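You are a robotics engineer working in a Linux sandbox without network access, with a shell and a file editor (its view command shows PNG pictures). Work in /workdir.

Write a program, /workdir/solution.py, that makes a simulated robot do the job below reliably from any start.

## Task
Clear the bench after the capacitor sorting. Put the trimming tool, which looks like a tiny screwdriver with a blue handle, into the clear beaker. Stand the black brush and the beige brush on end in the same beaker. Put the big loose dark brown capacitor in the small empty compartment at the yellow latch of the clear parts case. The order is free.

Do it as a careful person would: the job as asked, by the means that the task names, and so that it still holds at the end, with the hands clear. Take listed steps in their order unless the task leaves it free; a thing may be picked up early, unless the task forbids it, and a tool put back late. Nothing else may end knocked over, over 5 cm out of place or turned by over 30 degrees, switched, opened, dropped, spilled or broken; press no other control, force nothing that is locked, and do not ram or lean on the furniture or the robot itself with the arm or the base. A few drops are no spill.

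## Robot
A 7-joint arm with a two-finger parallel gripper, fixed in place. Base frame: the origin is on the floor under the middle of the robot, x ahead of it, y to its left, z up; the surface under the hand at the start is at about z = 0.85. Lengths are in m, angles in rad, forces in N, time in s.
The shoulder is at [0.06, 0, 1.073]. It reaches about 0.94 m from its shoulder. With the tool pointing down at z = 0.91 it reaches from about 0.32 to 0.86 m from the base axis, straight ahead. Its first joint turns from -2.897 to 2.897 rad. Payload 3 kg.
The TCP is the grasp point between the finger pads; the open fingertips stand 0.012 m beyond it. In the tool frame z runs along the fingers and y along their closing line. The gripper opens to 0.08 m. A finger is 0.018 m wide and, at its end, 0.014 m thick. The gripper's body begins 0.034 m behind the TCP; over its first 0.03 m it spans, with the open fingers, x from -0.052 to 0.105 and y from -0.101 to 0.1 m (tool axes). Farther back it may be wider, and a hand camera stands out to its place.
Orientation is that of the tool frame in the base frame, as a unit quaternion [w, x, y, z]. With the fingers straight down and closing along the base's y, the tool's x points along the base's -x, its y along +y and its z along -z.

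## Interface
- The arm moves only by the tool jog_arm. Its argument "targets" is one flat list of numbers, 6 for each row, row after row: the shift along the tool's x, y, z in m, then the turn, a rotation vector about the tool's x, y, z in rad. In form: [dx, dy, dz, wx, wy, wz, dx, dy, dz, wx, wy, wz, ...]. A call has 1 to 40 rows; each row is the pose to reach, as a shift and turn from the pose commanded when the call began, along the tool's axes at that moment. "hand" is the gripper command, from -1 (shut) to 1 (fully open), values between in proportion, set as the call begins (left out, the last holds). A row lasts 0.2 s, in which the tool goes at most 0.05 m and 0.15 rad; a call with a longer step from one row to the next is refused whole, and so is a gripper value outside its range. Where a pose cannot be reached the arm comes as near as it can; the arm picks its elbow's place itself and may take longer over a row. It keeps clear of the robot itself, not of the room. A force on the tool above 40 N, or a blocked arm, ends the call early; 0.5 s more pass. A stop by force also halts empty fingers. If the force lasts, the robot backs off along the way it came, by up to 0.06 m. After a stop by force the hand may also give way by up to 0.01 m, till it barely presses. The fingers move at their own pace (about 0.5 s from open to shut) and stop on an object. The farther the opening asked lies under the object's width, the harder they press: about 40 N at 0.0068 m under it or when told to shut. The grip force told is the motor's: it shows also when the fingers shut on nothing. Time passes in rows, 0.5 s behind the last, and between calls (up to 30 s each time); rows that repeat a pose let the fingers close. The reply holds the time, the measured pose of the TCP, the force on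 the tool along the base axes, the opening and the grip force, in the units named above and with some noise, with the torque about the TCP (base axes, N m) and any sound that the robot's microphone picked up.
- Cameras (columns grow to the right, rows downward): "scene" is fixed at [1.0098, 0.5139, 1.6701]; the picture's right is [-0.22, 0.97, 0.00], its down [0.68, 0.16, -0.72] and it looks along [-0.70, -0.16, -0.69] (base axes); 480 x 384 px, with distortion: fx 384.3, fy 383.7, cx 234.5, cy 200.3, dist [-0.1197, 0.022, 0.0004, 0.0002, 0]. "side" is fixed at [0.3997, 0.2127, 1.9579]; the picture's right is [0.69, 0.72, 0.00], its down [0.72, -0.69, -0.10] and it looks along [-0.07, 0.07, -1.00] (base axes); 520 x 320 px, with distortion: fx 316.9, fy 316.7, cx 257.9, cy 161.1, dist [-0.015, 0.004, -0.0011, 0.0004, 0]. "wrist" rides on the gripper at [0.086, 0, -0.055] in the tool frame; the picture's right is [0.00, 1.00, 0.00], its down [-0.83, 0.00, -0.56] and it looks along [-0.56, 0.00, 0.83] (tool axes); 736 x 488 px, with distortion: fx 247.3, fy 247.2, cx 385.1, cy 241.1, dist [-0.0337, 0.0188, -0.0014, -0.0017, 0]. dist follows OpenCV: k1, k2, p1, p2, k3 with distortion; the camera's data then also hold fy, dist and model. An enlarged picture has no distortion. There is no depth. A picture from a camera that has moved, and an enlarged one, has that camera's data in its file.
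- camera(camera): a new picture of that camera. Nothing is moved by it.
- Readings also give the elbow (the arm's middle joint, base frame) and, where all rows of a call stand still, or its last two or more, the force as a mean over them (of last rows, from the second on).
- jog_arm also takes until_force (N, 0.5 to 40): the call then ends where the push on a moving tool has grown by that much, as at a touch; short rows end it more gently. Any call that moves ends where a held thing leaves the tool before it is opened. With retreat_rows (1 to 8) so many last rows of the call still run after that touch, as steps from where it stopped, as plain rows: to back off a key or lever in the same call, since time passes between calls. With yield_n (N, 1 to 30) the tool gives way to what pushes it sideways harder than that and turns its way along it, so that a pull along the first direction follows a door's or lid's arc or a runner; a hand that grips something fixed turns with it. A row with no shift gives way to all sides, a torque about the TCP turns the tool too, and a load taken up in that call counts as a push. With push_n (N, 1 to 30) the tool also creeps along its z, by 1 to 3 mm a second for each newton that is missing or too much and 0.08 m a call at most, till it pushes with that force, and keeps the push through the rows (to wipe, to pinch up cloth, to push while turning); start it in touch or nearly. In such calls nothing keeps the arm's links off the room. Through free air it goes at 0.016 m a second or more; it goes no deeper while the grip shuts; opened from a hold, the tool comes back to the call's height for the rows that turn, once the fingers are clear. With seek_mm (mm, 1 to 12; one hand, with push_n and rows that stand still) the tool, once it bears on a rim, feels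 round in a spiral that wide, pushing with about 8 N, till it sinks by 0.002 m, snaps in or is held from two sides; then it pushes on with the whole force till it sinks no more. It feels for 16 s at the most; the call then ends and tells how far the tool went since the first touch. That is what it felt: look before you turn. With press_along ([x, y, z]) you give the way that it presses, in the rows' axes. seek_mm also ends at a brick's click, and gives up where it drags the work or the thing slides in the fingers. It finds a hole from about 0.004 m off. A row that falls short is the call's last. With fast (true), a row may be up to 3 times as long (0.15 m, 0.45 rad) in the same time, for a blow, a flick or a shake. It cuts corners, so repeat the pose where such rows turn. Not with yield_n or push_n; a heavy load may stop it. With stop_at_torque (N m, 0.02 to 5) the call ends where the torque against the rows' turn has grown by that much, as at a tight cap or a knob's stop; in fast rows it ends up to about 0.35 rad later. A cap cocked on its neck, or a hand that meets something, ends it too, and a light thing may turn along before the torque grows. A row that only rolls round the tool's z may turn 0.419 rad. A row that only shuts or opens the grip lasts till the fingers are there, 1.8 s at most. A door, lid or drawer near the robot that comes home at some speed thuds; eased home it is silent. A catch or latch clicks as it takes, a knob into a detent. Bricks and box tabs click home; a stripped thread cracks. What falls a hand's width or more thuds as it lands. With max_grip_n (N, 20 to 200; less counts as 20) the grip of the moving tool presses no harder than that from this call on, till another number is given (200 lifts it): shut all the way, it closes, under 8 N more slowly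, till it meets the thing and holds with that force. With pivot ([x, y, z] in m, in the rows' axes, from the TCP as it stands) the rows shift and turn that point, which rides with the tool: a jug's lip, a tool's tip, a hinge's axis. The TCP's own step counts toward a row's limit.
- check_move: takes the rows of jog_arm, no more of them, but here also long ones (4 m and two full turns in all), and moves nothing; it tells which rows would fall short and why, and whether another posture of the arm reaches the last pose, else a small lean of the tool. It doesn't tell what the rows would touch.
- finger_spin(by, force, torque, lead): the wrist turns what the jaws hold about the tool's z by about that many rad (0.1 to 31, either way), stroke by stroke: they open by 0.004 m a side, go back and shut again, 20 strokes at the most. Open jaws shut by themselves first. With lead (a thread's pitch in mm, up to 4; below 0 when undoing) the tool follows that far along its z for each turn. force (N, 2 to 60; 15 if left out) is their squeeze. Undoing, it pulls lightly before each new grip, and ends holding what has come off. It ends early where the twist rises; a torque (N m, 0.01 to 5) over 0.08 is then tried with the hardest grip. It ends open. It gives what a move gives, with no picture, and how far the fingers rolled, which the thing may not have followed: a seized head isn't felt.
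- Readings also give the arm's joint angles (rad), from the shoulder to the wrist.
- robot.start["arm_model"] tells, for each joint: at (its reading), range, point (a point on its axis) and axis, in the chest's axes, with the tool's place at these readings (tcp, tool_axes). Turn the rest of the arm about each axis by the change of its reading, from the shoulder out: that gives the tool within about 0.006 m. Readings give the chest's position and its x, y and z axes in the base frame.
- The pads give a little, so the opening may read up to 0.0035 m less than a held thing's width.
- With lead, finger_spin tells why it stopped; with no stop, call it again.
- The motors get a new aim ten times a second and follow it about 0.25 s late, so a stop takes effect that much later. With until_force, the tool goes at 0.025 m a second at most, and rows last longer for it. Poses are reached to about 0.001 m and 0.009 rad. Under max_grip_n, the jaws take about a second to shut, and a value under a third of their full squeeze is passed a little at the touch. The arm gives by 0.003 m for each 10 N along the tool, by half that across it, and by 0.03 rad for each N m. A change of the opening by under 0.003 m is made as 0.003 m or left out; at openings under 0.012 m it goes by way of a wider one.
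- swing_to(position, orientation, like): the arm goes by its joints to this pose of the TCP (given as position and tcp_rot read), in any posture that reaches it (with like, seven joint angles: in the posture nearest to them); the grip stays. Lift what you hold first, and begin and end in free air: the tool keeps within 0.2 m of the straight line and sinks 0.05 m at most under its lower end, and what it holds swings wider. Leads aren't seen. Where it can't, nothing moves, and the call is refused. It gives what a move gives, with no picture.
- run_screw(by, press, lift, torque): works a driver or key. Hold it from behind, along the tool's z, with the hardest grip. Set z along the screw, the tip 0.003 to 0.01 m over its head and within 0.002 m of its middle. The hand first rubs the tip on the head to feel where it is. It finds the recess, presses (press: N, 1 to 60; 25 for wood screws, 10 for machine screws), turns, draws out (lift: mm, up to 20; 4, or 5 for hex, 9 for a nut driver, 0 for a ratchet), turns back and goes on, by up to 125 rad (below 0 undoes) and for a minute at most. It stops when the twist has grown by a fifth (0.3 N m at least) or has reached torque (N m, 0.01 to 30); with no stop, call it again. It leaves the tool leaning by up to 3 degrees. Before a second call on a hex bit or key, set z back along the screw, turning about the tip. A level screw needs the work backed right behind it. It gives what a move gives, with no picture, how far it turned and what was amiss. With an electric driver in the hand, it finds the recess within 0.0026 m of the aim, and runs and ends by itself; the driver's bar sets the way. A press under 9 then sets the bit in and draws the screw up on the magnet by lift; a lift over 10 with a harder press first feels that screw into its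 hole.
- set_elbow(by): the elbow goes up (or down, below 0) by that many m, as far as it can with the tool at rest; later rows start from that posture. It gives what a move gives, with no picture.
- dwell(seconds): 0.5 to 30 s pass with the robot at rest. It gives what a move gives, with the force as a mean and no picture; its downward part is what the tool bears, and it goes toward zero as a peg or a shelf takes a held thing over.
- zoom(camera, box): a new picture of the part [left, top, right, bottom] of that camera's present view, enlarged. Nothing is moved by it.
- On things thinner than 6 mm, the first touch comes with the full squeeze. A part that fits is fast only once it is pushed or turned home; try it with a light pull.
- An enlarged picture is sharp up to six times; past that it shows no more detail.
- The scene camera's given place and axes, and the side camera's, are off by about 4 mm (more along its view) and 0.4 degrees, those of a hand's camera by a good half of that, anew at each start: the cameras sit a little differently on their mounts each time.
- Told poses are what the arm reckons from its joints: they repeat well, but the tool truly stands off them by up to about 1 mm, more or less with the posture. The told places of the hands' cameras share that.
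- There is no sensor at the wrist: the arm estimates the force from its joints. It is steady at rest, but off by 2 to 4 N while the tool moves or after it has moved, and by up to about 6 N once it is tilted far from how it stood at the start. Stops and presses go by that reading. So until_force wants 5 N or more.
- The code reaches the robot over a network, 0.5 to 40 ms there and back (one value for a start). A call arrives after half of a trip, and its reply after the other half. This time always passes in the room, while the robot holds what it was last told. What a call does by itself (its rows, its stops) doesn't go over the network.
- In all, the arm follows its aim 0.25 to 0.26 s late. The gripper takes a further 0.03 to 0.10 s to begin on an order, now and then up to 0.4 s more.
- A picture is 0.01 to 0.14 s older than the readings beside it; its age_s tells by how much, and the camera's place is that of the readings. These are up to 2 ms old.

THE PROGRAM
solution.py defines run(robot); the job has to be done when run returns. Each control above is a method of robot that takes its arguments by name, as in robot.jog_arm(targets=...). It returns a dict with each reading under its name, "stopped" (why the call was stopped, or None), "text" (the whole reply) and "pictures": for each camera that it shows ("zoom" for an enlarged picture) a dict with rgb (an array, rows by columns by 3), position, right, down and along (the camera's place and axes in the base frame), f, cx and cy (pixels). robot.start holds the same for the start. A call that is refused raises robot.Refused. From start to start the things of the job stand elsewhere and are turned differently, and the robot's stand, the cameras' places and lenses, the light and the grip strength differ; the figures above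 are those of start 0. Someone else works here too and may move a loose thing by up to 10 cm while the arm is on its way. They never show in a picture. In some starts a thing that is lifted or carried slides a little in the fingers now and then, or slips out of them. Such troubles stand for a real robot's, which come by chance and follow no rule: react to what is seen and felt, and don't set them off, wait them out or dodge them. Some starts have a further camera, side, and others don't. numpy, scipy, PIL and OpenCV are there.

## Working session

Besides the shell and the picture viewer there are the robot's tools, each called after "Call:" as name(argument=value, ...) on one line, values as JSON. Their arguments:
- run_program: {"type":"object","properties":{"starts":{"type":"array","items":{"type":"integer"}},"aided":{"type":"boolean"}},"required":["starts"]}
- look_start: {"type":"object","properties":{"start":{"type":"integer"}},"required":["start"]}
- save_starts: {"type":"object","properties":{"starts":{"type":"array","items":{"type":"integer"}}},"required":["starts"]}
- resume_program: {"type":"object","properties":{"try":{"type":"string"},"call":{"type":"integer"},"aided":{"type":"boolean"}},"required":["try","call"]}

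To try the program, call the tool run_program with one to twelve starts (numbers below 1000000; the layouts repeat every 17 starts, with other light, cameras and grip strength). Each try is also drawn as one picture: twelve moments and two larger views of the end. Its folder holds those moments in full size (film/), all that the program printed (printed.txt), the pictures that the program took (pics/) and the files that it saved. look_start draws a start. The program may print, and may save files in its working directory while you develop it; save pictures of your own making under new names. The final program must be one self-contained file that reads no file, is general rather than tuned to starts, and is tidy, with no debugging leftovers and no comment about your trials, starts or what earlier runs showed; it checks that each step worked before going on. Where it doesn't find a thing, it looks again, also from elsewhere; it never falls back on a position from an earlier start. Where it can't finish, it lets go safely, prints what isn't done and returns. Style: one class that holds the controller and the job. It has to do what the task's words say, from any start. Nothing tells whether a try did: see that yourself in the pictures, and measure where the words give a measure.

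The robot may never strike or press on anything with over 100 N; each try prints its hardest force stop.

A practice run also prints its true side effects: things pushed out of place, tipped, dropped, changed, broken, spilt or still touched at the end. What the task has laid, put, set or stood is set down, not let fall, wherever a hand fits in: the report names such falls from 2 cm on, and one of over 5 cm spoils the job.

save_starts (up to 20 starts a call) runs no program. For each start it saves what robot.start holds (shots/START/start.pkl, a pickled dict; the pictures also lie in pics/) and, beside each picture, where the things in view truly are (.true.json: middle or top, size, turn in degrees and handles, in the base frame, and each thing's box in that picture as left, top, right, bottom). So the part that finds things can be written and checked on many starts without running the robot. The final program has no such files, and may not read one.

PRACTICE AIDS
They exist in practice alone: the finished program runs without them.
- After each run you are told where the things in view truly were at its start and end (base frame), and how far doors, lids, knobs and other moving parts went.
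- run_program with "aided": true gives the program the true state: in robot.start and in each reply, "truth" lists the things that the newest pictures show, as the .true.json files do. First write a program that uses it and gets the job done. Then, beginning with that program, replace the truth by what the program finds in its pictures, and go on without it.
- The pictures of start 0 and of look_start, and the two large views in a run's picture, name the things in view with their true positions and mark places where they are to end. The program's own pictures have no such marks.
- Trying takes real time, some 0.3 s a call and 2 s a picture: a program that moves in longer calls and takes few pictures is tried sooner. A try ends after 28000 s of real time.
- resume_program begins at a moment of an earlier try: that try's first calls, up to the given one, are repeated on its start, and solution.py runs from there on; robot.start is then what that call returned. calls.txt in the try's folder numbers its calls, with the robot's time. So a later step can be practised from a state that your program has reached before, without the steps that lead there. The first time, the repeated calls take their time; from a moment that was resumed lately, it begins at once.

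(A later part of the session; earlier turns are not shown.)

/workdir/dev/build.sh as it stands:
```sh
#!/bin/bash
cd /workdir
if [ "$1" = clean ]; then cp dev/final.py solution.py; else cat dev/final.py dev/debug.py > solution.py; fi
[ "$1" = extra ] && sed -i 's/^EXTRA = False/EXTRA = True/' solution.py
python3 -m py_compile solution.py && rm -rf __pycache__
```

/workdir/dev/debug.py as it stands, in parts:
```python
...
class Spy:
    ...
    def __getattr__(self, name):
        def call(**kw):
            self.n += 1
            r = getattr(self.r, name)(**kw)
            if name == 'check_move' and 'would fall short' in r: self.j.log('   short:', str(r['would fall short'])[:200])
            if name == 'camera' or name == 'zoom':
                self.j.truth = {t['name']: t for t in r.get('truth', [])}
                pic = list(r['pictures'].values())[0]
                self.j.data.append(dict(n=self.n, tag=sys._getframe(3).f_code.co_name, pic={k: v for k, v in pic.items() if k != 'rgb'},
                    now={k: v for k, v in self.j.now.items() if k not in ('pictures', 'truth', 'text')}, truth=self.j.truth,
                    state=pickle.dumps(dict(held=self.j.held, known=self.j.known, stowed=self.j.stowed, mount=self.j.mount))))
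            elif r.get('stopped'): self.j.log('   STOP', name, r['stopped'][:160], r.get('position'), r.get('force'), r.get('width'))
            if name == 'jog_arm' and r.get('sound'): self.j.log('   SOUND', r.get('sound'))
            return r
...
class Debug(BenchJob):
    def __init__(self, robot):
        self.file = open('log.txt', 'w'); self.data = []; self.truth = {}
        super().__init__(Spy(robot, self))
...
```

```bash
cd /workdir; sed -n 700,1020p dev/final.py
```

```text
        for place in places():
            for _ in range(3):
                view = self.look_at(place, 0.3 if name == BEAKER else 0.25)
                if not self.held:
                    self.chart(view)
                if not self.spot(view, name, place, 0.2):
                    break
                if self.apart(self.known[name]["centre"], place) < 0.05:
                    return view
                place = self.known[name]["centre"]
        self.known.pop(name, None)
        raise RuntimeError(f"the {name} is nowhere to be seen")

    def inspect_beaker(self):
        """Looks into the beaker from above and from two sides, and notes which rods stand in it and how.

        Of a brush once seen there a glimpse is enough. The tool lies wholly under the rim and needs none.
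        """
        for _ in range(3):
            views = [self.locate(BEAKER)]
            middle = self.known[BEAKER]["centre"]
            neutral = self.azimuth(middle) + np.pi
            yaws = neutral + np.array((0.4, 2.0) if self.yaw > neutral else (-1.2, 0.4))
            views += [self.look_from(np.r_[middle[:2], RIM_Z + 0.11, yaw, -0.35])
                      for yaw in yaws[np.argsort(np.abs(yaws - self.yaw))]]
            if self.confirm(views[-1], BEAKER):
                break
        for name in (TOOL, BLACK, BEIGE):
            pose = self.find_standing(views, name)
            on_bench = name in self.known and name not in self.stowed
            covered = self.stowed.get(name, {}).get("fit") and (name == TOOL or pose["fit"] > 0.08)
            if pose["fit"] > (0.45 if on_bench else 0.2):
                self.stowed[name] = pose
                self.known.pop(name, None)
            elif not covered:
                self.stowed.pop(name, None)

    def compartment(self):
        return np.r_[(self.known[LATCH]["centre"] + 0.035 * self.known[LATCH]["along"])[:2], CASE_FLOOR]

    def inspect_case(self):
        """Looks into the compartment and notes whether the capacitor lies in it."""
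        view = self.look_at(self.compartment(), 0.22)
        if not self.spot(view, LATCH, self.known[LATCH]["centre"], 0.05):
            view = self.locate(LATCH)
        centre, inward = self.compartment() + 0.012 * UP, self.known[LATCH]["along"]
        across, lattice = np.cross(UP, inward), np.linspace(-0.028, 0.028, 40)
        brown = self.patch(view, "brown", centre[None], inward[None], across[None], lattice, lattice * 0.83)[0]
        if brown > 0.015:
            self.stowed[CAPACITOR] = dict(centre=centre, along=across, fit=brown)
            self.known.pop(CAPACITOR, None)
        else:
            self.stowed.pop(CAPACITOR, None)

    # Handling

    def grasp_pose(self, pose, grip, yaw, tilt):
        """The hand's pose with its pads' lowest corner beside the thing, just clear of the bench."""
        corner = 0.012 * np.sin(tilt) - 0.009 * np.cos(tilt) * np.sign(tilt)
        point = pose["centre"] + grip * pose["along"] - corner * self.heading(yaw)
        return np.r_[point[:2], BENCH + 0.012 * np.cos(tilt) + 0.009 * abs(np.sin(tilt)) + 0.0015, yaw, tilt]

    def grasps(self, name, pose, ground, final):
        """The grasps that the surroundings leave room for, the best first: to put a thing away, or else to move it."""
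        shape = THINGS[name]
        if not final:
            grips = (0.0,) if name == CAPACITOR else shape["half"] * np.array([0, 0.4, -0.4, 0.85, -0.85])
            ways, tilts, skews = (1, -1), (0.0, 0.4, -0.4, 0.7), (0.0, 0.3, -0.3, 0.6, -0.6)
        elif name == CAPACITOR:
            grips, ways, tilts, skews = (0.0,), (1, -1), (0.0,), (0.0,)
        else:
            grips, ways, tilts, skews = shape["grips"], (shape["down"],), (0.7, 0.56, 0.42), (0.0,)
        found = []
        for grip, way, tilt, skew, play in itertools.product(grips, ways, tilts, skews, (0.02, 0.01)):
            for yaw in self.yaws(pose["centre"], way * (pose["along"] + np.tan(skew) * np.cross(UP, pose["along"]))):
                goal = self.grasp_pose(pose, grip, yaw, tilt)
                cost = 2 * abs(tilt - tilts[0]) + 6 * abs(skew) + 50 * (0.02 - play) + 30 * abs(grip - grips[0])
                width = 2 * shape["radius"] + play + 0.025 * abs(skew)
                found.append(dict(goal=goal, grip=grip, width=width, cost=cost + self.strain(goal)))
        for grasp in sorted(found, key=lambda grasp: grasp["cost"]):
            if (grasp["cost"] < 2 or not final) and self.fits(ground, grasp["goal"], self.hand_points(grasp["width"])):
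                yield grasp

    def choose_grasp(self, name, final):
        for margin in (0.006, 0.002):
            for grasp in itertools.islice(self.grasps(name, self.known[name], self.relief(margin, name), final), 12):
                if self.reaches(grasp["goal"]):
                    return grasp
        return None

    def pick(self, name):
        """Takes a thing up; returns whether the grasp is one to put it away with. After two misses it is only moved."""
        view = self.locate(name)
        if BEAKER in self.known and not self.confirm(view, BEAKER):
            self.spot(view, BEAKER, self.known[BEAKER]["centre"], 0.12)
        self.misses[name] += 1
        grasp = self.choose_grasp(name, True) if self.misses[name] % 3 else None
        final = grasp is not None
        grasp = grasp or self.choose_grasp(name, False)
        if grasp is None:
            raise RuntimeError("there is no room for the fingers")
        self.travel(grasp["goal"] + 0.06 * RISE, grasp["width"])
        planned, pose = self.known[name], self.confirm(self.look(), name)
        if pose is None:
            raise RuntimeError("it is no longer under the hand")
        turn = np.cross(planned["along"], pose["along"])[2]
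        goal = self.grasp_pose(pose, grasp["grip"], grasp["goal"][3] + turn, grasp["goal"][4])
        self.move(np.r_[goal[:2], self.here()[2], goal[3:]])
        if self.sink(goal) > 0.004:
            raise RuntimeError("the hand met something on its way down")
        self.grip(0)
        if not -0.006 < self.now["width"] - 2 * THINGS[name]["radius"] < 0.003:
            raise RuntimeError("the fingers did not close on it")
        position, axes = self.tool()
        pinched = (pose["centre"] + grasp["grip"] * pose["along"] - position) @ axes * [1, 0, 1]
        along = pose["along"] @ axes * [1, 0, 1]
        along /= np.linalg.norm(along)
        self.held = dict(name=name, origin=goal, centre=pinched - grasp["grip"] * along, along=along)
        self.misses[name] = 0
        del self.known[name]
        self.move(self.here() + 0.03 * RISE, step=0.01)
        return final

    def has_slid(self, view):
        """Whether the held rod sits otherwise in the fingers than noted; if so, notes how."""
        if self.held["name"] == CAPACITOR:
            return False
        shape, pose = THINGS[self.held["name"]], self.find_held(view)
        if pose["fit"] < 0.6:
            raise RuntimeError("it sits askew in the fingers")
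        ends = np.outer([-shape["half"], shape["tip"]], pose["along"] - self.held["along"])
        shifts = np.linalg.norm(pose["centre"] - self.held["centre"] + ends, axis=1)
        if shifts.max() < 0.007:
            return False
        self.held.update(pose)
        if shifts.min() > 0.025:
            raise RuntimeError("it is held far from the planned grip")
        return True

    def let_go(self, play):
        self.end_hold()
        self.grip(self.now["width"] + play)

    def leave(self):
        self.let_go(0.016)
        self.move(self.here() + 0.05 * RISE, step=0.01)

    def free_places(self):
        """Poses that lay the held thing on a free part of the bench, each with the grasp that takes it from there."""
        name, along = self.held["name"], self.held["along"]
        ground = self.relief(0.015)
        tilt = float(np.clip(np.arctan(along[2] / along[0]), -0.4, 0.7))
        room = cv2.distanceTransform(self.bench_top() & (self.bareness > 0.5), cv2.DIST_L2, 3)[::8, ::8]
        cells = self.bench_cells[::8, ::8]
        costs = self.apart(cells, self.here()) + np.abs(self.apart(cells, SHOULDER) - 0.5)
        costs += 9 * (room < 8) - 0.012 * np.minimum(room, 20)
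        places = cells.reshape(-1, 3)[np.argsort(costs.ravel())[:60]]
        points = self.load_points(self.now["width"] + 0.02)
        for place, turn in itertools.product(places, (1.3, -1.0, 0.6, 1.9)):
            direction = self.heading(self.azimuth(place) + np.pi + turn) * THINGS[name].get("down", 1)
            grasp = next(self.grasps(name, dict(centre=place, along=direction), ground, True), None)
            for yaw in self.yaws(place, direction * np.sign(along[0])):
                axes = self.frame(yaw, tilt)
                height = BENCH - (points @ axes[2]).min() + 0.0005
                goal = np.r_[(place - axes @ self.held["centre"])[:2], height, yaw, tilt]
                if grasp and grasp["cost"] < 0.7 and self.fits(ground, goal, points):
                    yield goal, grasp["goal"]

    def lay_down(self):
        """Lays the held thing where it is easy to take again, or else where it came from."""
        places = itertools.islice(self.free_places(), 16)
        goal = next((goal for goal, grasp in places if self.reaches(goal) and self.reaches(grasp)), self.held["origin"])
        self.travel(goal + 0.02 * RISE)
        if self.sink(goal) > 0.02:
            self.bareness[self.apart(self.bench_cells, goal) < 0.02] = 0
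            self.move(self.here() + 0.03 * RISE, step=0.01)
            self.locate(BEAKER)
            raise RuntimeError("something is in the way on the bench")
        self.leave()

    def placements(self, middle, floor, attitudes, play):
        """For each yaw and tilt, the pose near a middle that gets the held thing lowest; the best first."""
        ground = self.relief(0.002)
        points = self.load_points(self.now["width"] + play)
        thing = self.thing_points(self.held["name"], self.held)
        offsets = self.grid([0, 0], 0.022, 0.002, 0.0)
        found = []
        for yaw, tilt in attitudes:
            axes = self.frame(yaw, tilt)
            places = middle + offsets.reshape(-1, 3)
            heights = self.lowest(ground, places, points @ axes.T).reshape(offsets.shape[:2]) + 0.002
            gaps = np.minimum(heights + (thing @ axes[2]).min() - floor, 0.06)
            costs = gaps + ndimage.gaussian_filter(gaps, 1.5, mode="constant", cval=0.06)
            k = costs.argmin()
            goal = np.r_[places[k, :2], heights.flat[k], yaw, tilt]
            found.append(dict(goal=goal, gap=gaps.flat[k], cost=costs.flat[k] + 0.01 * self.strain(goal)))
        return sorted(found, key=lambda placement: placement["cost"])

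    def choose_placement(self, play):
        name = self.held["name"]
        if name == CAPACITOR:
            middle, floor = self.compartment(), CASE_FLOOR
            along_wall = np.cross(UP, self.known[LATCH]["along"])
            attitudes = [(yaw, tilt) for way in (1, -1) for yaw in self.yaws(middle, way * along_wall)
                         for tilt in (-0.3, -0.15, 0.15, 0.3)]
        else:
            middle, floor = self.known[BEAKER]["centre"], BEAKER_FLOOR
            down = THINGS[name]["down"] * self.held["along"]
            upright = np.arctan2(down[2], down[0]) - np.pi / 2
            attitudes = [(self.azimuth(middle) + np.pi + turn, upright + lean)
                         for turn in np.arange(*WRIST_RANGE, 0.3) for lean in (0.03, 0.17, 0.3)]
        widest_gap = THINGS[name]["gap"] if self.tries[name] < 3 else 0.042
        for placement in self.placements(middle, floor, attitudes, play)[:20]:
            if placement["gap"] < widest_gap and self.reaches(placement["goal"]):
                return placement["goal"]
        raise RuntimeError("the hand finds no way in")

    def stow(self):
        """Lowers the held thing into its place and lets go of it there."""
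        name = self.held["name"]
        mark = PLACES[name]
        play, height = (0.007, 0.11) if mark == BEAKER else (0.005, 0.06)
        touches = 0
        for _ in range(6):
            goal = self.choose_placement(play)
            above = goal + height * RISE
            view = self.look_from(np.r_[above[:4], max(above[4], -0.6)])
            slid = self.has_slid(view)
            if not self.confirm(view, mark):
                self.locate(mark)
            elif not slid:
                if above[4] < -0.6:
                    self.travel(above)
                if self.sink(goal) < 0.008:
                    self.let_go(play)
                    self.stowed[name] = self.known[name]
                    away = 0.015 * UP - 0.025 * self.frame(*goal[3:])[:, 2] if mark == BEAKER else 0.03 * UP
                    self.move(self.here() + np.r_[away, 0, 0], step=0.006)
                    self.move(self.here() + 0.05 * RISE, step=0.012, hand=-0.3)
                    return
                self.move(above, step=0.01)
                self.locate(mark)
                touches += 1
                if touches == 2:
                    break
        raise RuntimeError("it does not go in")

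    def put_away(self, name):
        print(f"Putting away the {name}.")
        if PLACES[name] not in self.known:
            self.locate(PLACES[name])
        if not self.pick(name):
            self.lay_down()
            if not self.pick(name):
                raise RuntimeError("it cannot be taken the right way")
        self.stow()

    def inspect(self, name):
        if PLACES[name] in self.known:
            (self.inspect_case if name == CAPACITOR else self.inspect_beaker)()

    def back_off(self):
        if self.now["width"] < 0.03:
            self.grip(self.now["width"] + 0.008)
        self.move(self.here() + max(BENCH + 0.15 - self.now["position"][2], 0.0) * RISE, step=0.012)

    def attempt(self, step, *arguments):
        """Runs a step; tells what went wrong, if anything, and returns whether it worked."""
        try:
            step(*arguments)
        except (RuntimeError, self.robot.Refused) as trouble:
            print(f"Trouble: {trouble}.")
            return False
        return True

    def recover(self):
        """Leaves the hand empty and in free air."""
        for _ in range(3):
            if self.held:
                self.attempt(self.lay_down)
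        if self.held:
            self.attempt(self.sink, self.here() + (BENCH - self.now["position"][2]) * RISE)
        self.attempt(self.leave if self.held else self.back_off)

    def get_bearings(self):
        if self.azimuth(self.now["position"]) > 1.8:
            self.leave_pole()
        self.known = {name: poses[0] for name, poses in self.survey(list(SURE), 0.42, 0.42).items() if poses}
        for mark in (LATCH, BEAKER):
            self.attempt(self.locate, mark)

    def run(self):
        """Takes the things in turn; one that keeps failing or is not found waits till the others are done."""
        for _ in range(2):
            if self.attempt(self.get_bearings):
                break
        while waiting := [name for name in THINGS if name not in self.stowed and self.tries[name] < TRIES]:
            name = min(waiting, key=lambda name: 2 * self.tries[name] // TRIES)
            self.tries[name] += 1
            if not self.attempt(self.put_away, name):
                self.recover()
            if name not in self.known:
                self.tries[name] += TRIES // 2
            self.attempt(self.inspect, name)
        missing = [name for name in THINGS if name not in self.stowed]
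        print("Not put away: " + ", ".join(missing) if missing else "The bench is cleared.")


def run(robot):
    BenchJob(robot).run()
```

```bash
cd /workdir; ls runs | tail -15; sed -n 70,135p runs/031_start127/calls.txt | cut -c1-220; cat runs/031_start127/printed.txt | head -30
```

```text
030_start394
030_start428
030_start445
031_start124
031_start125
031_start126
031_start127
031_start128
031_start129
031_start130
031_start131
031_start132
031_start133
031_start134
031_start135
70 114.4 s jog_arm
71 114.4 s camera
72 118.9 s jog_arm
73 123.6 s jog_arm
74 125.3 s jog_arm
75 126.7 s jog_arm
76 128.5 s jog_arm
77 130.1 s jog_arm
78 133.0 s jog_arm
79 134.4 s jog_arm
80 134.4 s camera
81 134.8 s check_move
82 136.9 s jog_arm
83 136.9 s camera
84 137.9 s jog_arm
85 140.6 s jog_arm
86 142.1 s jog_arm
87 143.4 s jog_arm
88 144.8 s jog_arm
89 147.9 s check_move
90 148.0 s check_move
91 149.3 s jog_arm
92 156.1 s jog_arm
93 157.6 s jog_arm
94 159.1 s jog_arm
95 160.2 s jog_arm
96 161.9 s jog_arm
97 164.5 s jog_arm
98 164.5 s camera
99 164.8 s check_move
100 168.6 s jog_arm
101 168.6 s camera
102 169.5 s jog_arm
103 172.0 s jog_arm
104 173.8 s jog_arm
105 175.1 s jog_arm
106 176.4 s jog_arm
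107 177.4 s check_move
108 178.4 s jog_arm
109 181.5 s jog_arm
110 181.5 s camera
111 183.1 s jog_arm
112 188.8 s jog_arm
113 190.4 s jog_arm
114 191.5 s jog_arm
115 193.4 s jog_arm
116 194.9 s jog_arm
117 198.1 s jog_arm
118 198.1 s camera
119 200.1 s jog_arm
120 200.1 s camera
121 203.3 s jog_arm
122 203.4 s camera
123 207.7 s jog_arm
124 208.4 s jog_arm
125 209.2 s jog_arm
126 209.9 s jog_arm
127 210.8 s jog_arm
128 211.6 s jog_arm
129 212.3 s jog_arm
130 213.2 s jog_arm
131 214.0 s jog_arm
132 214.7 s jog_arm
133 215.4 s jog_arm
134 216.2 s jog_arm
135 217.0 s jog_arm
Putting away the trimming tool.
Putting away the black brush.
Trouble: the arm fell short of its aim.
Putting away the beige brush.
Putting away the capacitor.
Trouble: the arm fell short of its aim.
Trouble: the arm fell short of its aim.
Putting away the capacitor.
Trouble: the arm fell short of its aim.
Trouble: the arm fell short of its aim.
Putting away the capacitor.
Trouble: the arm fell short of its aim.
Trouble: the arm fell short of its aim.
Putting away the capacitor.
Trouble: the arm fell short of its aim.
Trouble: the arm fell short of its aim.
Putting away the capacitor.
Trouble: the arm fell short of its aim.
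Trouble: the arm fell short of its aim.
Putting away the capacitor.
Trouble: the arm fell short of its aim.
Trouble: the arm fell short of its aim.
Putting away the capacitor.
Trouble: the arm fell short of its aim.
Trouble: the arm fell short of its aim.
Putting away the capacitor.
Trouble: the arm fell short of its aim.
Trouble: the arm fell short of its aim.
Putting away the capacitor.
Trouble: the arm fell short of its aim.
```

```bash
cd /workdir; python3 - <<'E'
s=open('dev/debug.py').read()
s=s.replace("""            if name == 'jog_arm' and r.get('sound')""","""            if name in ('jog_arm','swing_to','set_elbow'):
                self.j.qlog.write(f"{self.n} {name} {r['time_s']:.1f} p {np.round(r['position'],3).tolist()} q {np.round(r['joint angles'],2).tolist()} e {np.round(r['elbow'],2).tolist()} | {'SHORT ' + r['text'][:600].replace(chr(10),' / ') if 'short' in r['text'] or 'limit' in r['text'] else ''}\\n"); self.j.qlog.flush()
            if name == 'jog_arm' and r.get('sound')""")
s=s.replace("self.file = open('log.txt', 'w');","self.file = open('log.txt', 'w'); self.qlog = open('q.txt', 'w');")
open('dev/debug.py','w').write(s)
E
dev/build.sh
```

```text
(no output)
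```

Call:
run_program(starts=[126,127])

```text
start 126: the program ran to its end; ended at 243 s after 148 calls; force stops 0; side effects: none; picture: runs/032_start126/film.png
truly, at the start (base frame, m): trimming tool middle [0.462, 0.329, 0.854], turned 83.0 degrees; lab beaker middle [0.511, -0.226, 0.897], turned -81.0 degrees; board brush middle [0.36, 0.257, 0.855], turned 45.0 degrees; flux brush middle [0.504, -0.046, 0.855], turned -174.0 degrees; 4700 microfarad radial capacitor middle [0.394, 0.364, 0.859], turned 141.0 degrees; empty latch compartment top [0.768, 0.189, 0.852], turned -105.0 degrees; 680 microfarad radial capacitor middle [0.601, 0.11, 0.856], turned -95.0 degrees; 680 microfarad radial capacitor middle [0.617, 0.118, 0.856], turned -82.0 degrees; 680 microfarad radial capacitor middle [0.611, 0.103, 0.858], turned 98.0 degrees; 680 microfarad radial capacitor middle [0.597, 0.089, 0.856], turned 121.0 degrees; 680 microfarad radial capacitor middle [0.628, 0.121, 0.856], turned -134.0 degrees; 680 microfarad radial capacitor middle [0.636, 0.112, 0.86], turned -134.0 degrees; case latch middle [0.724, 0.201, 0.907], slid to 0.0 (shut 0.012, open 0.0); 680 microfarad radial capacitor middle [0.626, 0.099, 0.856], turned 97.0 degrees; 680 microfarad radial capacitor middle [0.641, 0.099, 0.859], turned -134.0 degrees; 680 microfarad radial capacitor middle [0.622, 0.073, 0.859], turned 94.0 degrees
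truly, at the end (base frame, m): trimming tool middle [0.509, -0.229, 0.883], turned -94.0 degrees; lab beaker middle [0.511, -0.227, 0.897], turned -81.0 degrees; board brush middle [0.528, -0.224, 0.92], turned 102.0 degrees; flux brush middle [0.496, -0.238, 0.92], turned 130.0 degrees; 4700 microfarad radial capacitor middle [0.771, 0.199, 0.861], turned 74.0 degrees; empty latch compartment top [0.768, 0.189, 0.852], turned -105.0 degrees; case latch middle [0.724, 0.201, 0.907], slid to 0.0 (shut 0.012, open 0.0); 22 microfarad axial capacitor middle [0.762, 0.266, 0.874], turned -87.0 degrees; 47 microfarad 25 volt radial capacitor middle [0.755, 0.241, 0.864], turned -92.0 degrees; 470 microfarad 25 volt radial capacitor middle [0.761, 0.262, 0.866], turned -176.0 degrees; bead capacitor middle [0.769, 0.235, 0.864], turned -57.0 degrees; 22 microfarad radial capacitor middle [0.786, 0.242, 0.869], turned -33.0 degrees; film capacitor middle [0.682, 0.232, 0.861], turned 123.0 degrees; 22 microfarad radial capacitor middle [0.772, 0.26, 0.866], turned -102.0 degrees; film capacitor middle [0.715, 0.232, 0.854], turned 86.0 degrees; 470 microfarad 25 volt radial capacitor middle [0.766, 0.251, 0.86], turned 6.0 degrees
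truly, parts that move: case latch slides from 12 (shut) to 0 (open) mm: 0 at the start, 0 to 0 on the way, 0 at the end; fan switch slides from 0 (shut) to 14 (open) mm: 0 at the start, 0 to 0 on the way, 0 at the end; alcohol pump dish slides from 0 (shut) to 7 (open) mm: -0 at the start, -0 to -0 on the way, -0 at the end
Putting away the trimming tool.
Putting away the black brush.
Putting away the beige brush.
Putting away the capacitor.
The bench is cleared.

start 127: the program ran to its end; ended at 256 s after 162 calls; force stops 0; side effects: none; picture: runs/032_start127/film.png
truly, at the start (base frame, m): trimming tool middle [0.064, 0.502, 0.854], turned 131.0 degrees; lab beaker middle [0.43, 0.387, 0.897], turned 130.0 degrees; board brush middle [0.234, 0.41, 0.855], turned 7.0 degrees; flux brush middle [0.419, 0.208, 0.855], turned -95.0 degrees; 4700 microfarad radial capacitor middle [0.075, 0.592, 0.859], turned -119.0 degrees; empty latch compartment top [0.445, 0.713, 0.852], turned -60.0 degrees; 1000 microfarad axial capacitor middle [0.157, 0.726, 0.857], turned 18.0 degrees; 1000 microfarad axial capacitor middle [0.201, 0.719, 0.857], turned 31.0 degrees; 1000 microfarad axial capacitor middle [0.185, 0.731, 0.858], turned 31.0 degrees; 1000 microfarad axial capacitor middle [0.242, 0.71, 0.857], turned 19.0 degrees; 1000 microfarad axial capacitor middle [0.233, 0.723, 0.86], turned -158.0 degrees; 1000 microfarad axial capacitor middle [0.153, 0.751, 0.857], turned -115.0 degrees; 1000 microfarad axial capacitor middle [0.136, 0.751, 0.862], turned 67.0 degrees; 1000 microfarad axial capacitor middle [0.212, 0.742, 0.857], turned 20.0 degrees; film capacitor middle [0.304, 0.666, 0.854], turned -91.0 degrees; 1000 microfarad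 axial capacitor middle [0.266, 0.712, 0.86], turned 91.0 degrees
truly, at the end (base frame, m): trimming tool middle [0.414, 0.4, 0.894], turned -25.0 degrees; lab beaker middle [0.43, 0.387, 0.897], turned 130.0 degrees; board brush middle [0.426, 0.403, 0.917], turned 97.0 degrees; flux brush middle [0.42, 0.386, 0.916], turned 154.0 degrees; 4700 microfarad radial capacitor middle [0.444, 0.715, 0.861], turned -59.0 degrees; empty latch compartment top [0.445, 0.713, 0.852], turned -60.0 degrees; case latch middle [0.405, 0.689, 0.907], slid to 0.0 (shut 0.012, open 0.0); film capacitor middle [0.354, 0.681, 0.861], turned 168.0 degrees; film capacitor middle [0.384, 0.662, 0.861], turned -135.0 degrees; film capacitor middle [0.363, 0.654, 0.861], turned -64.0 degrees; film capacitor middle [0.367, 0.691, 0.854], turned -48.0 degrees; film capacitor middle [0.388, 0.67, 0.854], turned -149.0 degrees; film capacitor middle [0.348, 0.67, 0.854], turned 77.0 degrees; film capacitor middle [0.377, 0.705, 0.854], turned 131.0 degrees; film capacitor middle [0.384, 0.633, 0.861], turned -165.0 degrees; film capacitor middle [0.402, 0.684, 0.855], turned 121.0 degrees
truly, parts that move: alcohol pump dish slides from 0 (shut) to 7 (open) mm: -0 at the start, -0 to -0 on the way, -0 at the end; case latch slides from 12 (shut) to 0 (open) mm: 0 at the start, 0 to 0 on the way, 0 at the end
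Putting away the trimming tool.
Putting away the black brush.
Putting away the beige brush.
Trouble: it is no longer under the hand.
Putting away the beige brush.
Putting away the capacitor.
The bench is cleared.
```

```bash
cd /workdir; cut -c1-260 runs/032_start127/q.txt | awk 'NR%1==0' | sed -n 40,125p; cat > solution.py <<'E'
import numpy as np
def run(robot):
    s = robot.start
    print(s['text'][:1500])
    print(np.round(s['joint angles'],2), s['elbow'], s['position'], s['tcp_rot'])
E
```

```text
63 jog_arm 101.7 p [0.263, 0.413, 0.927] q [0.82, 0.1, 0.19, 2.32, 0.36, 1.02, 0.66] e [0.13, 0.09, 1.38] | 
64 jog_arm 104.4 p [0.263, 0.412, 0.876] q [0.82, 0.21, 0.19, 2.34, 0.36, 0.9, 0.63] e [0.15, 0.12, 1.36] | 
65 jog_arm 105.9 p [0.263, 0.412, 0.866] q [0.82, 0.23, 0.19, 2.34, 0.38, 0.88, 0.61] e [0.15, 0.12, 1.36] | 
66 jog_arm 107.3 p [0.263, 0.412, 0.866] q [0.82, 0.23, 0.19, 2.34, 0.38, 0.88, 0.61] e [0.15, 0.12, 1.36] | 
67 jog_arm 108.6 p [0.263, 0.412, 0.896] q [0.82, 0.17, 0.2, 2.34, 0.37, 0.95, 0.63] e [0.14, 0.11, 1.37] | 
69 jog_arm 110.8 p [0.262, 0.412, 0.982] q [0.8, 0.0, 0.2, 2.28, 0.35, 1.16, 0.69] e [0.1, 0.07, 1.39] | 
70 jog_arm 115.6 p [0.43, 0.386, 1.061] q [0.91, -0.14, -0.2, 2.36, 0.76, 0.72, -1.53] e [0.09, 0.02, 1.4] | 
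72 jog_arm 117.3 p [0.43, 0.383, 1.06] q [0.93, -0.14, -0.3, 2.42, 1.31, 0.82, -2.04] e [0.1, 0.01, 1.4] | 
73 jog_arm 121.8 p [0.43, 0.384, 0.96] q [0.91, 0.08, -0.29, 2.42, 1.54, 0.84, -2.33] e [0.14, 0.07, 1.38] | 
74 jog_arm 123.3 p [0.429, 0.384, 0.951] q [0.91, 0.1, -0.28, 2.42, 1.57, 0.84, -2.35] e [0.14, 0.07, 1.38] | 
75 jog_arm 124.7 p [0.429, 0.383, 0.95] q [0.91, 0.1, -0.28, 2.42, 1.57, 0.83, -2.36] e [0.14, 0.07, 1.38] | 
76 jog_arm 126.4 p [0.432, 0.363, 0.979] q [0.89, 0.0, -0.3, 2.45, 1.47, 0.85, -2.27] e [0.13, 0.05, 1.39] | 
77 jog_arm 127.9 p [0.432, 0.363, 1.029] q [0.88, -0.11, -0.28, 2.46, 1.36, 0.83, -2.13] e [0.11, 0.02, 1.4] | 
78 jog_arm 130.8 p [0.434, 0.449, 1.069] q [1.04, 0.3, -0.12, 1.65, -0.16, 1.49, -0.55] e [0.15, 0.14, 1.35] | 
80 jog_arm 132.6 p [0.43, 0.388, 1.054] q [0.96, -0.15, -0.16, 2.39, 0.21, 0.58, -0.58] e [0.09, 0.02, 1.4] | 
82 jog_arm 135.9 p [0.43, 0.388, 1.053] q [0.96, 0.09, -0.25, 1.99, 0.34, 1.27, -2.24] e [0.14, 0.08, 1.38] | 
84 jog_arm 139.4 p [0.365, 0.248, 1.02] q [0.88, -0.45, -0.09, 2.7, -0.51, 0.86, -1.52] e [0.03, -0.05, 1.39] | 
87 jog_arm 142.3 p [0.42, 0.22, 0.924] q [0.74, -0.12, -0.2, 2.64, -0.04, 0.61, -0.9] e [0.1, 0.02, 1.4] | 
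89 jog_arm 143.2 p [0.42, 0.224, 0.923] q [0.74, -0.11, -0.19, 2.64, -0.04, 0.61, -0.89] e [0.1, 0.02, 1.4] | 
90 jog_arm 145.8 p [0.421, 0.224, 0.874] q [0.74, 0.03, -0.19, 2.65, 0.02, 0.47, -0.94] e [0.14, 0.05, 1.39] | 
91 jog_arm 147.5 p [0.42, 0.224, 0.864] q [0.74, 0.06, -0.18, 2.65, 0.03, 0.44, -0.95] e [0.14, 0.06, 1.38] | 
92 jog_arm 148.8 p [0.42, 0.224, 0.863] q [0.74, 0.06, -0.18, 2.65, 0.03, 0.44, -0.95] e [0.14, 0.06, 1.38] | 
93 jog_arm 150.1 p [0.42, 0.224, 0.894] q [0.74, -0.03, -0.18, 2.65, -0.0, 0.52, -0.92] e [0.12, 0.04, 1.39] | 
96 jog_arm 152.6 p [0.42, 0.224, 1.008] q [0.76, -0.29, -0.2, 2.56, -0.07, 0.87, -0.87] e [0.06, -0.02, 1.4] | 
97 jog_arm 159.3 p [0.533, 0.148, 0.947] q [0.42, 0.03, -0.12, 2.39, -0.0, 0.73, 1.84] e [0.15, 0.03, 1.39] | 
98 jog_arm 162.8 p [0.532, 0.147, 0.876] q [0.41, 0.18, -0.11, 2.42, 0.04, 0.55, 1.82] e [0.19, 0.05, 1.37] | 
99 jog_arm 164.5 p [0.532, 0.148, 0.866] q [0.41, 0.21, -0.1, 2.42, 0.04, 0.51, 1.81] e [0.2, 0.05, 1.37] | 
100 jog_arm 165.8 p [0.532, 0.148, 0.866] q [0.41, 0.2, -0.1, 2.42, 0.04, 0.51, 1.81] e [0.2, 0.05, 1.37] | 
101 jog_arm 167.6 p [0.532, 0.148, 0.916] q [0.41, 0.09, -0.11, 2.4, 0.02, 0.65, 1.83] e [0.16, 0.04, 1.38] | 
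102 jog_arm 170.1 p [0.589, 0.125, 1.019] q [0.25, 0.21, -0.09, 1.9, 0.2, 1.34, 0.48] e [0.2, 0.03, 1.37] | 
105 jog_arm 174.2 p [0.531, 0.193, 0.926] q [0.43, 0.2, 0.07, 2.2, -0.47, 1.0, -0.8] e [0.19, 0.07, 1.37] | 
107 jog_arm 176.2 p [0.531, 0.193, 0.999] q [0.43, 0.08, 0.08, 2.15, -0.42, 1.15, -0.87] e [0.15, 0.05, 1.38] | 
108 jog_arm 178.3 p [0.434, 0.45, 1.07] q [0.69, 0.31, 0.29, 1.63, -0.26, 1.52, -0.48] e [0.18, 0.13, 1.35] | 
110 jog_arm 180.2 p [0.43, 0.388, 1.054] q [0.56, -0.15, 0.22, 2.39, 0.32, 0.6, -0.66] e [0.08, 0.03, 1.4] | 
112 jog_arm 183.4 p [0.429, 0.388, 1.054] q [0.59, 0.08, 0.13, 2.0, 0.3, 1.26, -2.22] e [0.14, 0.07, 1.38] | 
114 jog_arm 187.1 p [0.486, 0.193, 1.019] q [0.4, -0.22, 0.11, 2.49, -0.44, 0.79, -1.61] e [0.07, 0.01, 1.4] | 
116 jog_arm 188.3 p [0.521, 0.156, 1.019] q [0.35, -0.16, 0.06, 2.43, -0.45, 0.8, -1.6] e [0.09, 0.02, 1.4] | 
119 jog_arm 190.5 p [0.562, 0.155, 0.926] q [0.4, 0.26, 0.05, 2.12, -0.6, 1.09, -0.78] e [0.21, 0.07, 1.36] | 
121 jog_arm 191.4 p [0.562, 0.156, 0.926] q [0.4, 0.26, 0.05, 2.12, -0.6, 1.09, -0.78] e [0.21, 0.07, 1.36] | 
122 jog_arm 194.1 p [0.562, 0.156, 0.877] q [0.4, 0.36, 0.04, 2.13, -0.63, 1.0, -0.73] e [0.23, 0.08, 1.34] | 
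123 jog_arm 195.8 p [0.561, 0.156, 0.866] q [0.4, 0.38, 0.04, 2.13, -0.64, 0.99, -0.71] e [0.24, 0.08, 1.34] | 
124 jog_arm 197.1 p [0.561, 0.156, 0.866] q [0.4, 0.38, 0.04, 2.13, -0.64, 0.99, -0.71] e [0.24, 0.08, 1.34] | 
125 jog_arm 198.4 p [0.561, 0.156, 0.896] q [0.4, 0.32, 0.04, 2.13, -0.62, 1.04, -0.75] e [0.22, 0.07, 1.35] | 
127 jog_arm 200.2 p [0.561, 0.156, 0.945] q [0.4, 0.23, 0.06, 2.12, -0.58, 1.12, -0.81] e [0.2, 0.06, 1.36] | 
128 jog_arm 203.9 p [0.439, 0.381, 1.089] q [0.41, 0.09, 0.2, 1.93, 0.52, 1.41, -2.16] e [0.15, 0.06, 1.38] | 
130 jog_arm 205.4 p [0.441, 0.382, 1.092] q [0.36, 0.19, 0.18, 1.84, 0.68, 1.59, -2.22] e [0.19, 0.06, 1.37] | 
131 jog_arm 211.1 p [0.441, 0.382, 0.962] q [0.37, 0.34, 0.2, 1.97, 0.68, 1.35, -2.37] e [0.22, 0.08, 1.34] | 
132 jog_arm 212.7 p [0.441, 0.382, 0.953] q [0.37, 0.36, 0.2, 1.97, 0.68, 1.34, -2.38] e [0.23, 0.08, 1.34] | 
133 jog_arm 214.3 p [0.441, 0.382, 0.953] q [0.37, 0.36, 0.2, 1.97, 0.68, 1.34, -2.38] e [0.23, 0.08, 1.34] | 
134 jog_arm 216.2 p [0.457, 0.373, 0.985] q [0.35, 0.34, 0.19, 1.92, 0.66, 1.42, -2.36] e [0.23, 0.08, 1.34] | 
135 jog_arm 217.7 p [0.458, 0.373, 1.034] q [0.33, 0.27, 0.2, 1.88, 0.66, 1.5, -2.3] e [0.21, 0.07, 1.35] | 
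136 jog_arm 220.3 p [0.392, 0.438, 1.07] q [0.66, 0.08, 0.38, 1.97, -0.37, 1.25, -1.04] e [0.12, 0.09, 1.38] | 
138 jog_arm 222.5 p [0.429, 0.388, 1.054] q [0.47, 0.09, 0.25, 1.99, 0.3, 1.26, -2.21] e [0.15, 0.07, 1.38] | 
140 jog_arm 225.8 p [0.43, 0.388, 1.054] q [0.43, -0.15, 0.35, 2.38, 0.33, 0.6, -0.66] e [0.07, 0.04, 1.4] | 
142 jog_arm 230.2 p [0.122, 0.636, 1.018] q [0.98, 0.58, 0.57, 1.45, -0.09, 1.48, 0.7] e [0.15, 0.22, 1.3] | 
145 jog_arm 232.0 p [0.076, 0.596, 0.924] q [0.98, 0.39, 0.58, 2.03, -0.28, 0.8, 0.66] e [0.12, 0.18, 1.34] | 
147 jog_arm 232.9 p [0.078, 0.596, 0.924] q [0.99, 0.39, 0.58, 2.03, -0.29, 0.81, 0.65] e [0.12, 0.18, 1.34] | 
148 jog_arm 235.6 p [0.078, 0.597, 0.873] q [1.02, 0.48, 0.53, 2.03, -0.37, 0.72, 0.7] e [0.13, 0.2, 1.32] | 
149 jog_arm 237.1 p [0.078, 0.596, 0.864] q [1.03, 0.5, 0.52, 2.04, -0.38, 0.7, 0.71] e [0.14, 0.2, 1.32] | 
150 jog_arm 238.4 p [0.078, 0.596, 0.864] q [1.03, 0.5, 0.52, 2.04, -0.38, 0.7, 0.7] e [0.14, 0.2, 1.32] | 
151 jog_arm 239.8 p [0.077, 0.596, 0.893] q [1.01, 0.44, 0.55, 2.04, -0.34, 0.75, 0.67] e [0.13, 0.19, 1.33] | 
153 jog_arm 240.6 p [0.078, 0.596, 0.922] q [0.99, 0.39, 0.58, 2.03, -0.3, 0.8, 0.64] e [0.12, 0.18, 1.34] | 
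154 jog_arm 243.9 p [0.445, 0.713, 0.962] q [0.67, 1.03, 0.69, 0.97, -0.35, 1.12, -0.96] e [0.27, 0.23, 1.18] | 
156 jog_arm 246.8 p [0.445, 0.714, 0.911] q [0.68, 1.1, 0.66, 0.98, -0.36, 1.05, -0.98] e [0.27, 0.23, 1.16] | 
157 jog_arm 248.5 p [0.446, 0.714, 0.9] q [0.68, 1.12, 0.66, 0.98, -0.36, 1.04, -0.98] e [0.27, 0.24, 1.15] | 
158 jog_arm 249.8 p [0.446, 0.714, 0.9] q [0.68, 1.12, 0.66, 0.98, -0.36, 1.04, -0.98] e [0.27, 0.24, 1.15] | 
159 jog_arm 251.5 p [0.446, 0.713, 0.931] q [0.68, 1.08, 0.67, 0.97, -0.35, 1.09, -0.98] e [0.27, 0.23, 1.17] | 
160 jog_arm 253.1 p [0.446, 0.714, 0.981] q [0.69, 1.03, 0.68, 0.91, -0.33, 1.18, -0.98] e [0.26, 0.23, 1.18] | 
161 jog_arm 255.6 p [0.369, 0.684, 0.989] q [0.76, 0.75, 0.64, 1.36, -0.83, 1.15, -1.59] e [0.22, 0.22, 1.26] | 
```

Call:
resume_program(try="031_start127", call=79)

```text
start 127: the program ran to its end; ended at 134 s after 0 calls; force stops 0; side effects: none; picture: runs/033_start127/film.png
truly, at the start (base frame, m): trimming tool middle [0.064, 0.502, 0.854], turned 131.0 degrees; lab beaker middle [0.43, 0.387, 0.897], turned 130.0 degrees; board brush middle [0.234, 0.41, 0.855], turned 7.0 degrees; flux brush middle [0.419, 0.208, 0.855], turned -95.0 degrees; 4700 microfarad radial capacitor middle [0.075, 0.592, 0.859], turned -119.0 degrees; empty latch compartment top [0.445, 0.713, 0.852], turned -60.0 degrees; 1000 microfarad axial capacitor middle [0.157, 0.726, 0.857], turned 18.0 degrees; 1000 microfarad axial capacitor middle [0.201, 0.719, 0.857], turned 31.0 degrees; 1000 microfarad axial capacitor middle [0.185, 0.731, 0.858], turned 31.0 degrees; 1000 microfarad axial capacitor middle [0.242, 0.71, 0.857], turned 19.0 degrees; 1000 microfarad axial capacitor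 middle [0.233, 0.723, 0.86], turned -158.0 degrees; 1000 microfarad axial capacitor middle [0.153, 0.751, 0.857], turned -115.0 degrees; 1000 microfarad axial capacitor middle [0.136, 0.751, 0.862], turned 67.0 degrees; 1000 microfarad axial capacitor middle [0.212, 0.742, 0.857], turned 20.0 degrees; film capacitor middle [0.304, 0.666, 0.854], turned -91.0 degrees; 1000 microfarad axial capacitor middle [0.266, 0.712, 0.86], turned 91.0 degrees
truly, at the end (base frame, m): trimming tool middle [0.429, 0.386, 0.884], turned -30.0 degrees; lab beaker middle [0.43, 0.387, 0.897], turned 130.0 degrees; board brush middle [0.444, 0.396, 0.92], turned 3.0 degrees; flux brush middle [0.419, 0.208, 0.855], turned -95.0 degrees; 4700 microfarad radial capacitor middle [0.075, 0.592, 0.859], turned -119.0 degrees; empty latch compartment top [0.445, 0.713, 0.852], turned -60.0 degrees; 680 microfarad radial capacitor middle [0.395, 0.521, 0.856], turned 166.0 degrees; 680 microfarad radial capacitor middle [0.424, 0.527, 0.859], turned 139.0 degrees; 680 microfarad radial capacitor middle [0.43, 0.537, 0.86], turned 141.0 degrees; 680 microfarad radial capacitor middle [0.46, 0.516, 0.856], turned -105.0 degrees; stock sheet middle [0.657, 0.402, 0.85], its own corners [[0.476, 0.416, 0.851], [0.705, 0.227, 0.85], [0.839, 0.389, 0.851], [0.61, 0.578, 0.85]], 100% lying open; 680 microfarad radial capacitor middle [0.395, 0.541, 0.858], turned 143.0 degrees; 680 microfarad radial capacitor middle [0.408, 0.548, 0.856], turned 142.0 degrees; 680 microfarad radial capacitor middle [0.452, 0.53, 0.856], turned -97.0 degrees; 680 microfarad radial capacitor middle [0.426, 0.551, 0.86], turned 173.0 degrees; 680 microfarad radial capacitor middle [0.382, 0.538, 0.856], turned -50.0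 degrees
truly, parts that move: case latch slides from 12 (shut) to 0 (open) mm: 0 at the start, 0 to 0 on the way, 0 at the end
time_s: 134.4
position: [0.4389, 0.278, 1.018]
tcp_rot: [-0.141, -0.577, 0.798, -0.1]
force: [-0.5, 0.5, 1.1]
wrist_torque: [0.22, 0.17, -0.03]
width: 0.08
grasp_force: 0.1
joint angles: [2.435, -0.97, -1.415, 2.091, -0.929, 1.744, 0.127]
elbow: [0.306, -0.1031, 1.262]
joints allow a turn about the tool's z of: [3.491, -4.014]
chest position: [0.0, 0.0, 1.0731]
chest axes: [[1.0, -0.0001, 0.0001], [0.0001, 1.0, 0.0], [-0.0001, 0.0, 1.0]]
[ 2.44 -0.97 -1.42  2.09 -0.93  1.74  0.13] [0.306, -0.1031, 1.262] [0.4389, 0.278, 1.018] [-0.141, -0.577, 0.798, -0.1]
```

Call:
resume_program(try="031_start127", call=123)

```text
start 127: the program ran to its end; ended at 208 s after 0 calls; force stops 0; side effects: none; picture: runs/034_start127/film.png
truly, at the start (base frame, m): trimming tool middle [0.064, 0.502, 0.854], turned 131.0 degrees; lab beaker middle [0.43, 0.387, 0.897], turned 130.0 degrees; board brush middle [0.234, 0.41, 0.855], turned 7.0 degrees; flux brush middle [0.419, 0.208, 0.855], turned -95.0 degrees; 4700 microfarad radial capacitor middle [0.075, 0.592, 0.859], turned -119.0 degrees; empty latch compartment top [0.445, 0.713, 0.852], turned -60.0 degrees; 1000 microfarad axial capacitor middle [0.157, 0.726, 0.857], turned 18.0 degrees; 1000 microfarad axial capacitor middle [0.201, 0.719, 0.857], turned 31.0 degrees; 1000 microfarad axial capacitor middle [0.185, 0.731, 0.858], turned 31.0 degrees; 1000 microfarad axial capacitor middle [0.242, 0.71, 0.857], turned 19.0 degrees; 1000 microfarad axial capacitor middle [0.233, 0.723, 0.86], turned -158.0 degrees; 1000 microfarad axial capacitor middle [0.153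, 0.751, 0.857], turned -115.0 degrees; 1000 microfarad axial capacitor middle [0.136, 0.751, 0.862], turned 67.0 degrees; 1000 microfarad axial capacitor middle [0.212, 0.742, 0.857], turned 20.0 degrees; film capacitor middle [0.304, 0.666, 0.854], turned -91.0 degrees; 1000 microfarad axial capacitor middle [0.266, 0.712, 0.86], turned 91.0 degrees
truly, at the end (base frame, m): lab beaker middle [0.43, 0.387, 0.897], turned 130.0 degrees; board brush middle [0.444, 0.396, 0.92], turned -29.0 degrees; flux brush middle [0.428, 0.39, 0.916], turned 78.0 degrees; 4700 microfarad radial capacitor middle [0.075, 0.592, 0.859], turned -119.0 degrees; empty latch compartment top [0.445, 0.713, 0.852], turned -60.0 degrees; 680 microfarad radial capacitor middle [0.382, 0.538, 0.856], turned -50.0 degrees; 680 microfarad radial capacitor middle [0.388, 0.555, 0.856], turned -37.0 degrees; 680 microfarad radial capacitor middle [0.395, 0.541, 0.858], turned 143.0 degrees; 680 microfarad radial capacitor middle [0.395, 0.521, 0.856], turned 166.0 degrees; 680 microfarad radial capacitor middle [0.408, 0.548, 0.856], turned 142.0 degrees; 680 microfarad radial capacitor middle [0.394, 0.565, 0.856], turned -89.0 degrees; 680 microfarad radial capacitor middle [0.424, 0.527, 0.859], turned 139.0 degrees; 680 microfarad radial capacitor middle [0.406, 0.565, 0.86], turned -89.0 degrees; 680 microfarad radial capacitor middle [0.418, 0.559, 0.859], turned -89.0 degrees; 680 microfarad radial capacitor middle [0.43, 0.537, 0.86], turned 141.0 degrees; 680 microfarad radial capacitor middle [0.426, 0.551, 0.86], turned 173.0 degrees
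time_s: 207.7
position: [0.317, 0.4982, 1.0431]
tcp_rot: [-0.007, 0.988, -0.145, -0.055]
force: [-0.6, -0.6, 0.1]
wrist_torque: [0.01, -0.13, -0.06]
width: 0.0798
grasp_force: 0.1
joint angles: [2.855, -0.62, -1.609, 2.012, -0.557, 1.171, -1.372]
elbow: [0.262, 0.0259, 1.328]
out of reach, approached as far as the arm can: row 5 (row 5: joint 1 at its end (1 is at the shoulder); short by 0.025 m and 0.035 rad)
joints allow a turn about the tool's z of: [3.491, -2.269]
chest position: [0.0001, -0.0001, 1.0731]
chest axes: [[1.0, 0.0, 0.0], [0.0, 1.0, 0.0001], [0.0, -0.0001, 1.0]]
[ 2.86 -0.62 -1.61  2.01 -0.56  1.17 -1.37] [0.262, 0.0259, 1.328] [0.317, 0.4982, 1.0431] [-0.007, 0.988, -0.145, -0.055]
```

```bash
cd /workdir; cat > solution.py <<'E'
import numpy as np
def run(robot):
    s = robot.start
    print(' / '.join(l for l in s['text'].split('\n') if not l.startswith(('chest', 'width', 'grasp', 'wrist_t'))))
E
sed -n 105,122p runs/031_start126/calls.txt
```

```text
105 169.5 s jog_arm
106 169.6 s camera
107 170.5 s jog_arm
108 173.6 s jog_arm
109 175.3 s jog_arm
110 176.7 s jog_arm
111 178.0 s jog_arm
112 179.1 s check_move
113 179.8 s jog_arm
114 185.4 s jog_arm
115 185.4 s camera
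116 187.3 s jog_arm
117 192.1 s jog_arm
118 194.1 s check_move
119 194.1 s check_move
120 195.5 s jog_arm
121 199.6 s jog_arm
122 205.7 s jog_arm
```

Call:
resume_program(try="031_start127", call=70)

```text
start 127: the program ran to its end; ended at 114 s after 0 calls; force stops 0; side effects: board brush is still touched; picture: runs/035_start127/film.png
truly, at the start (base frame, m): trimming tool middle [0.064, 0.502, 0.854], turned 131.0 degrees; lab beaker middle [0.43, 0.387, 0.897], turned 130.0 degrees; board brush middle [0.234, 0.41, 0.855], turned 7.0 degrees; flux brush middle [0.419, 0.208, 0.855], turned -95.0 degrees; 4700 microfarad radial capacitor middle [0.075, 0.592, 0.859], turned -119.0 degrees; empty latch compartment top [0.445, 0.713, 0.852], turned -60.0 degrees; 1000 microfarad axial capacitor middle [0.157, 0.726, 0.857], turned 18.0 degrees; 1000 microfarad axial capacitor middle [0.201, 0.719, 0.857], turned 31.0 degrees; 1000 microfarad axial capacitor middle [0.185, 0.731, 0.858], turned 31.0 degrees; 1000 microfarad axial capacitor middle [0.242, 0.71, 0.857], turned 19.0 degrees; 1000 microfarad axial capacitor middle [0.233, 0.723, 0.86], turned -158.0 degrees; 1000 microfarad axial capacitor middle [0.153, 0.751, 0.857], turned -115.0 degrees; 1000 microfarad axial capacitor middle [0.136, 0.751, 0.862], turned 67.0 degrees; 1000 microfarad axial capacitor middle [0.212, 0.742, 0.857], turned 20.0 degrees; film capacitor middle [0.304, 0.666, 0.854], turned -91.0 degrees; 1000 microfarad axial capacitor middle [0.266, 0.712, 0.86], turned 91.0 degrees
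truly, at the end (base frame, m): trimming tool middle [0.429, 0.386, 0.884], turned -30.0 degrees; lab beaker middle [0.43, 0.387, 0.897], turned 130.0 degrees; board brush middle [0.433, 0.389, 1.03], turned 28.0 degrees; flux brush middle [0.419, 0.208, 0.855], turned -95.0 degrees; 4700 microfarad radial capacitor middle [0.075, 0.592, 0.859], turned -119.0 degrees; empty latch compartment top [0.445, 0.713, 0.852], turned -60.0 degrees; 680 microfarad radial capacitor middle [0.424, 0.527, 0.859], turned 139.0 degrees; 680 microfarad radial capacitor middle [0.395, 0.521, 0.856], turned 166.0 degrees; 680 microfarad radial capacitor middle [0.43, 0.537, 0.86], turned 141.0 degrees; 680 microfarad radial capacitor middle [0.46, 0.516, 0.856], turned -105.0 degrees; 680 microfarad radial capacitor middle [0.395, 0.541, 0.858], turned 143.0 degrees; 680 microfarad radial capacitor middle [0.408, 0.548, 0.856], turned 142.0 degrees; 680 microfarad radial capacitor middle [0.452, 0.53, 0.856], turned -97.0 degrees; 680 microfarad radial capacitor middle [0.426, 0.551, 0.86], turned 173.0 degrees; 680 microfarad radial capacitor middle [0.475, 0.54, 0.856], turned -73.0 degrees; 680 microfarad radial capacitor middle [0.382, 0.538, 0.856], turned -50.0 degrees
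truly, parts that move: case latch slides from 12 (shut) to 0 (open) mm: 0 at the start, 0 to 0 on the way, 0 at the end
time_s: 114.4 / position: [0.4381, 0.3917, 1.0604] / tcp_rot: [0.285, -0.239, 0.925, 0.074] / force: [-1.0, 1.0, -1.5] / joint angles: [0.712, -0.168, 0.065, 2.492, -0.539, 0.276, 0.754] / elbow: [0.078, 0.0229, 1.398] / joints allow a turn about the tool's z of: [2.269, -4.538]
```

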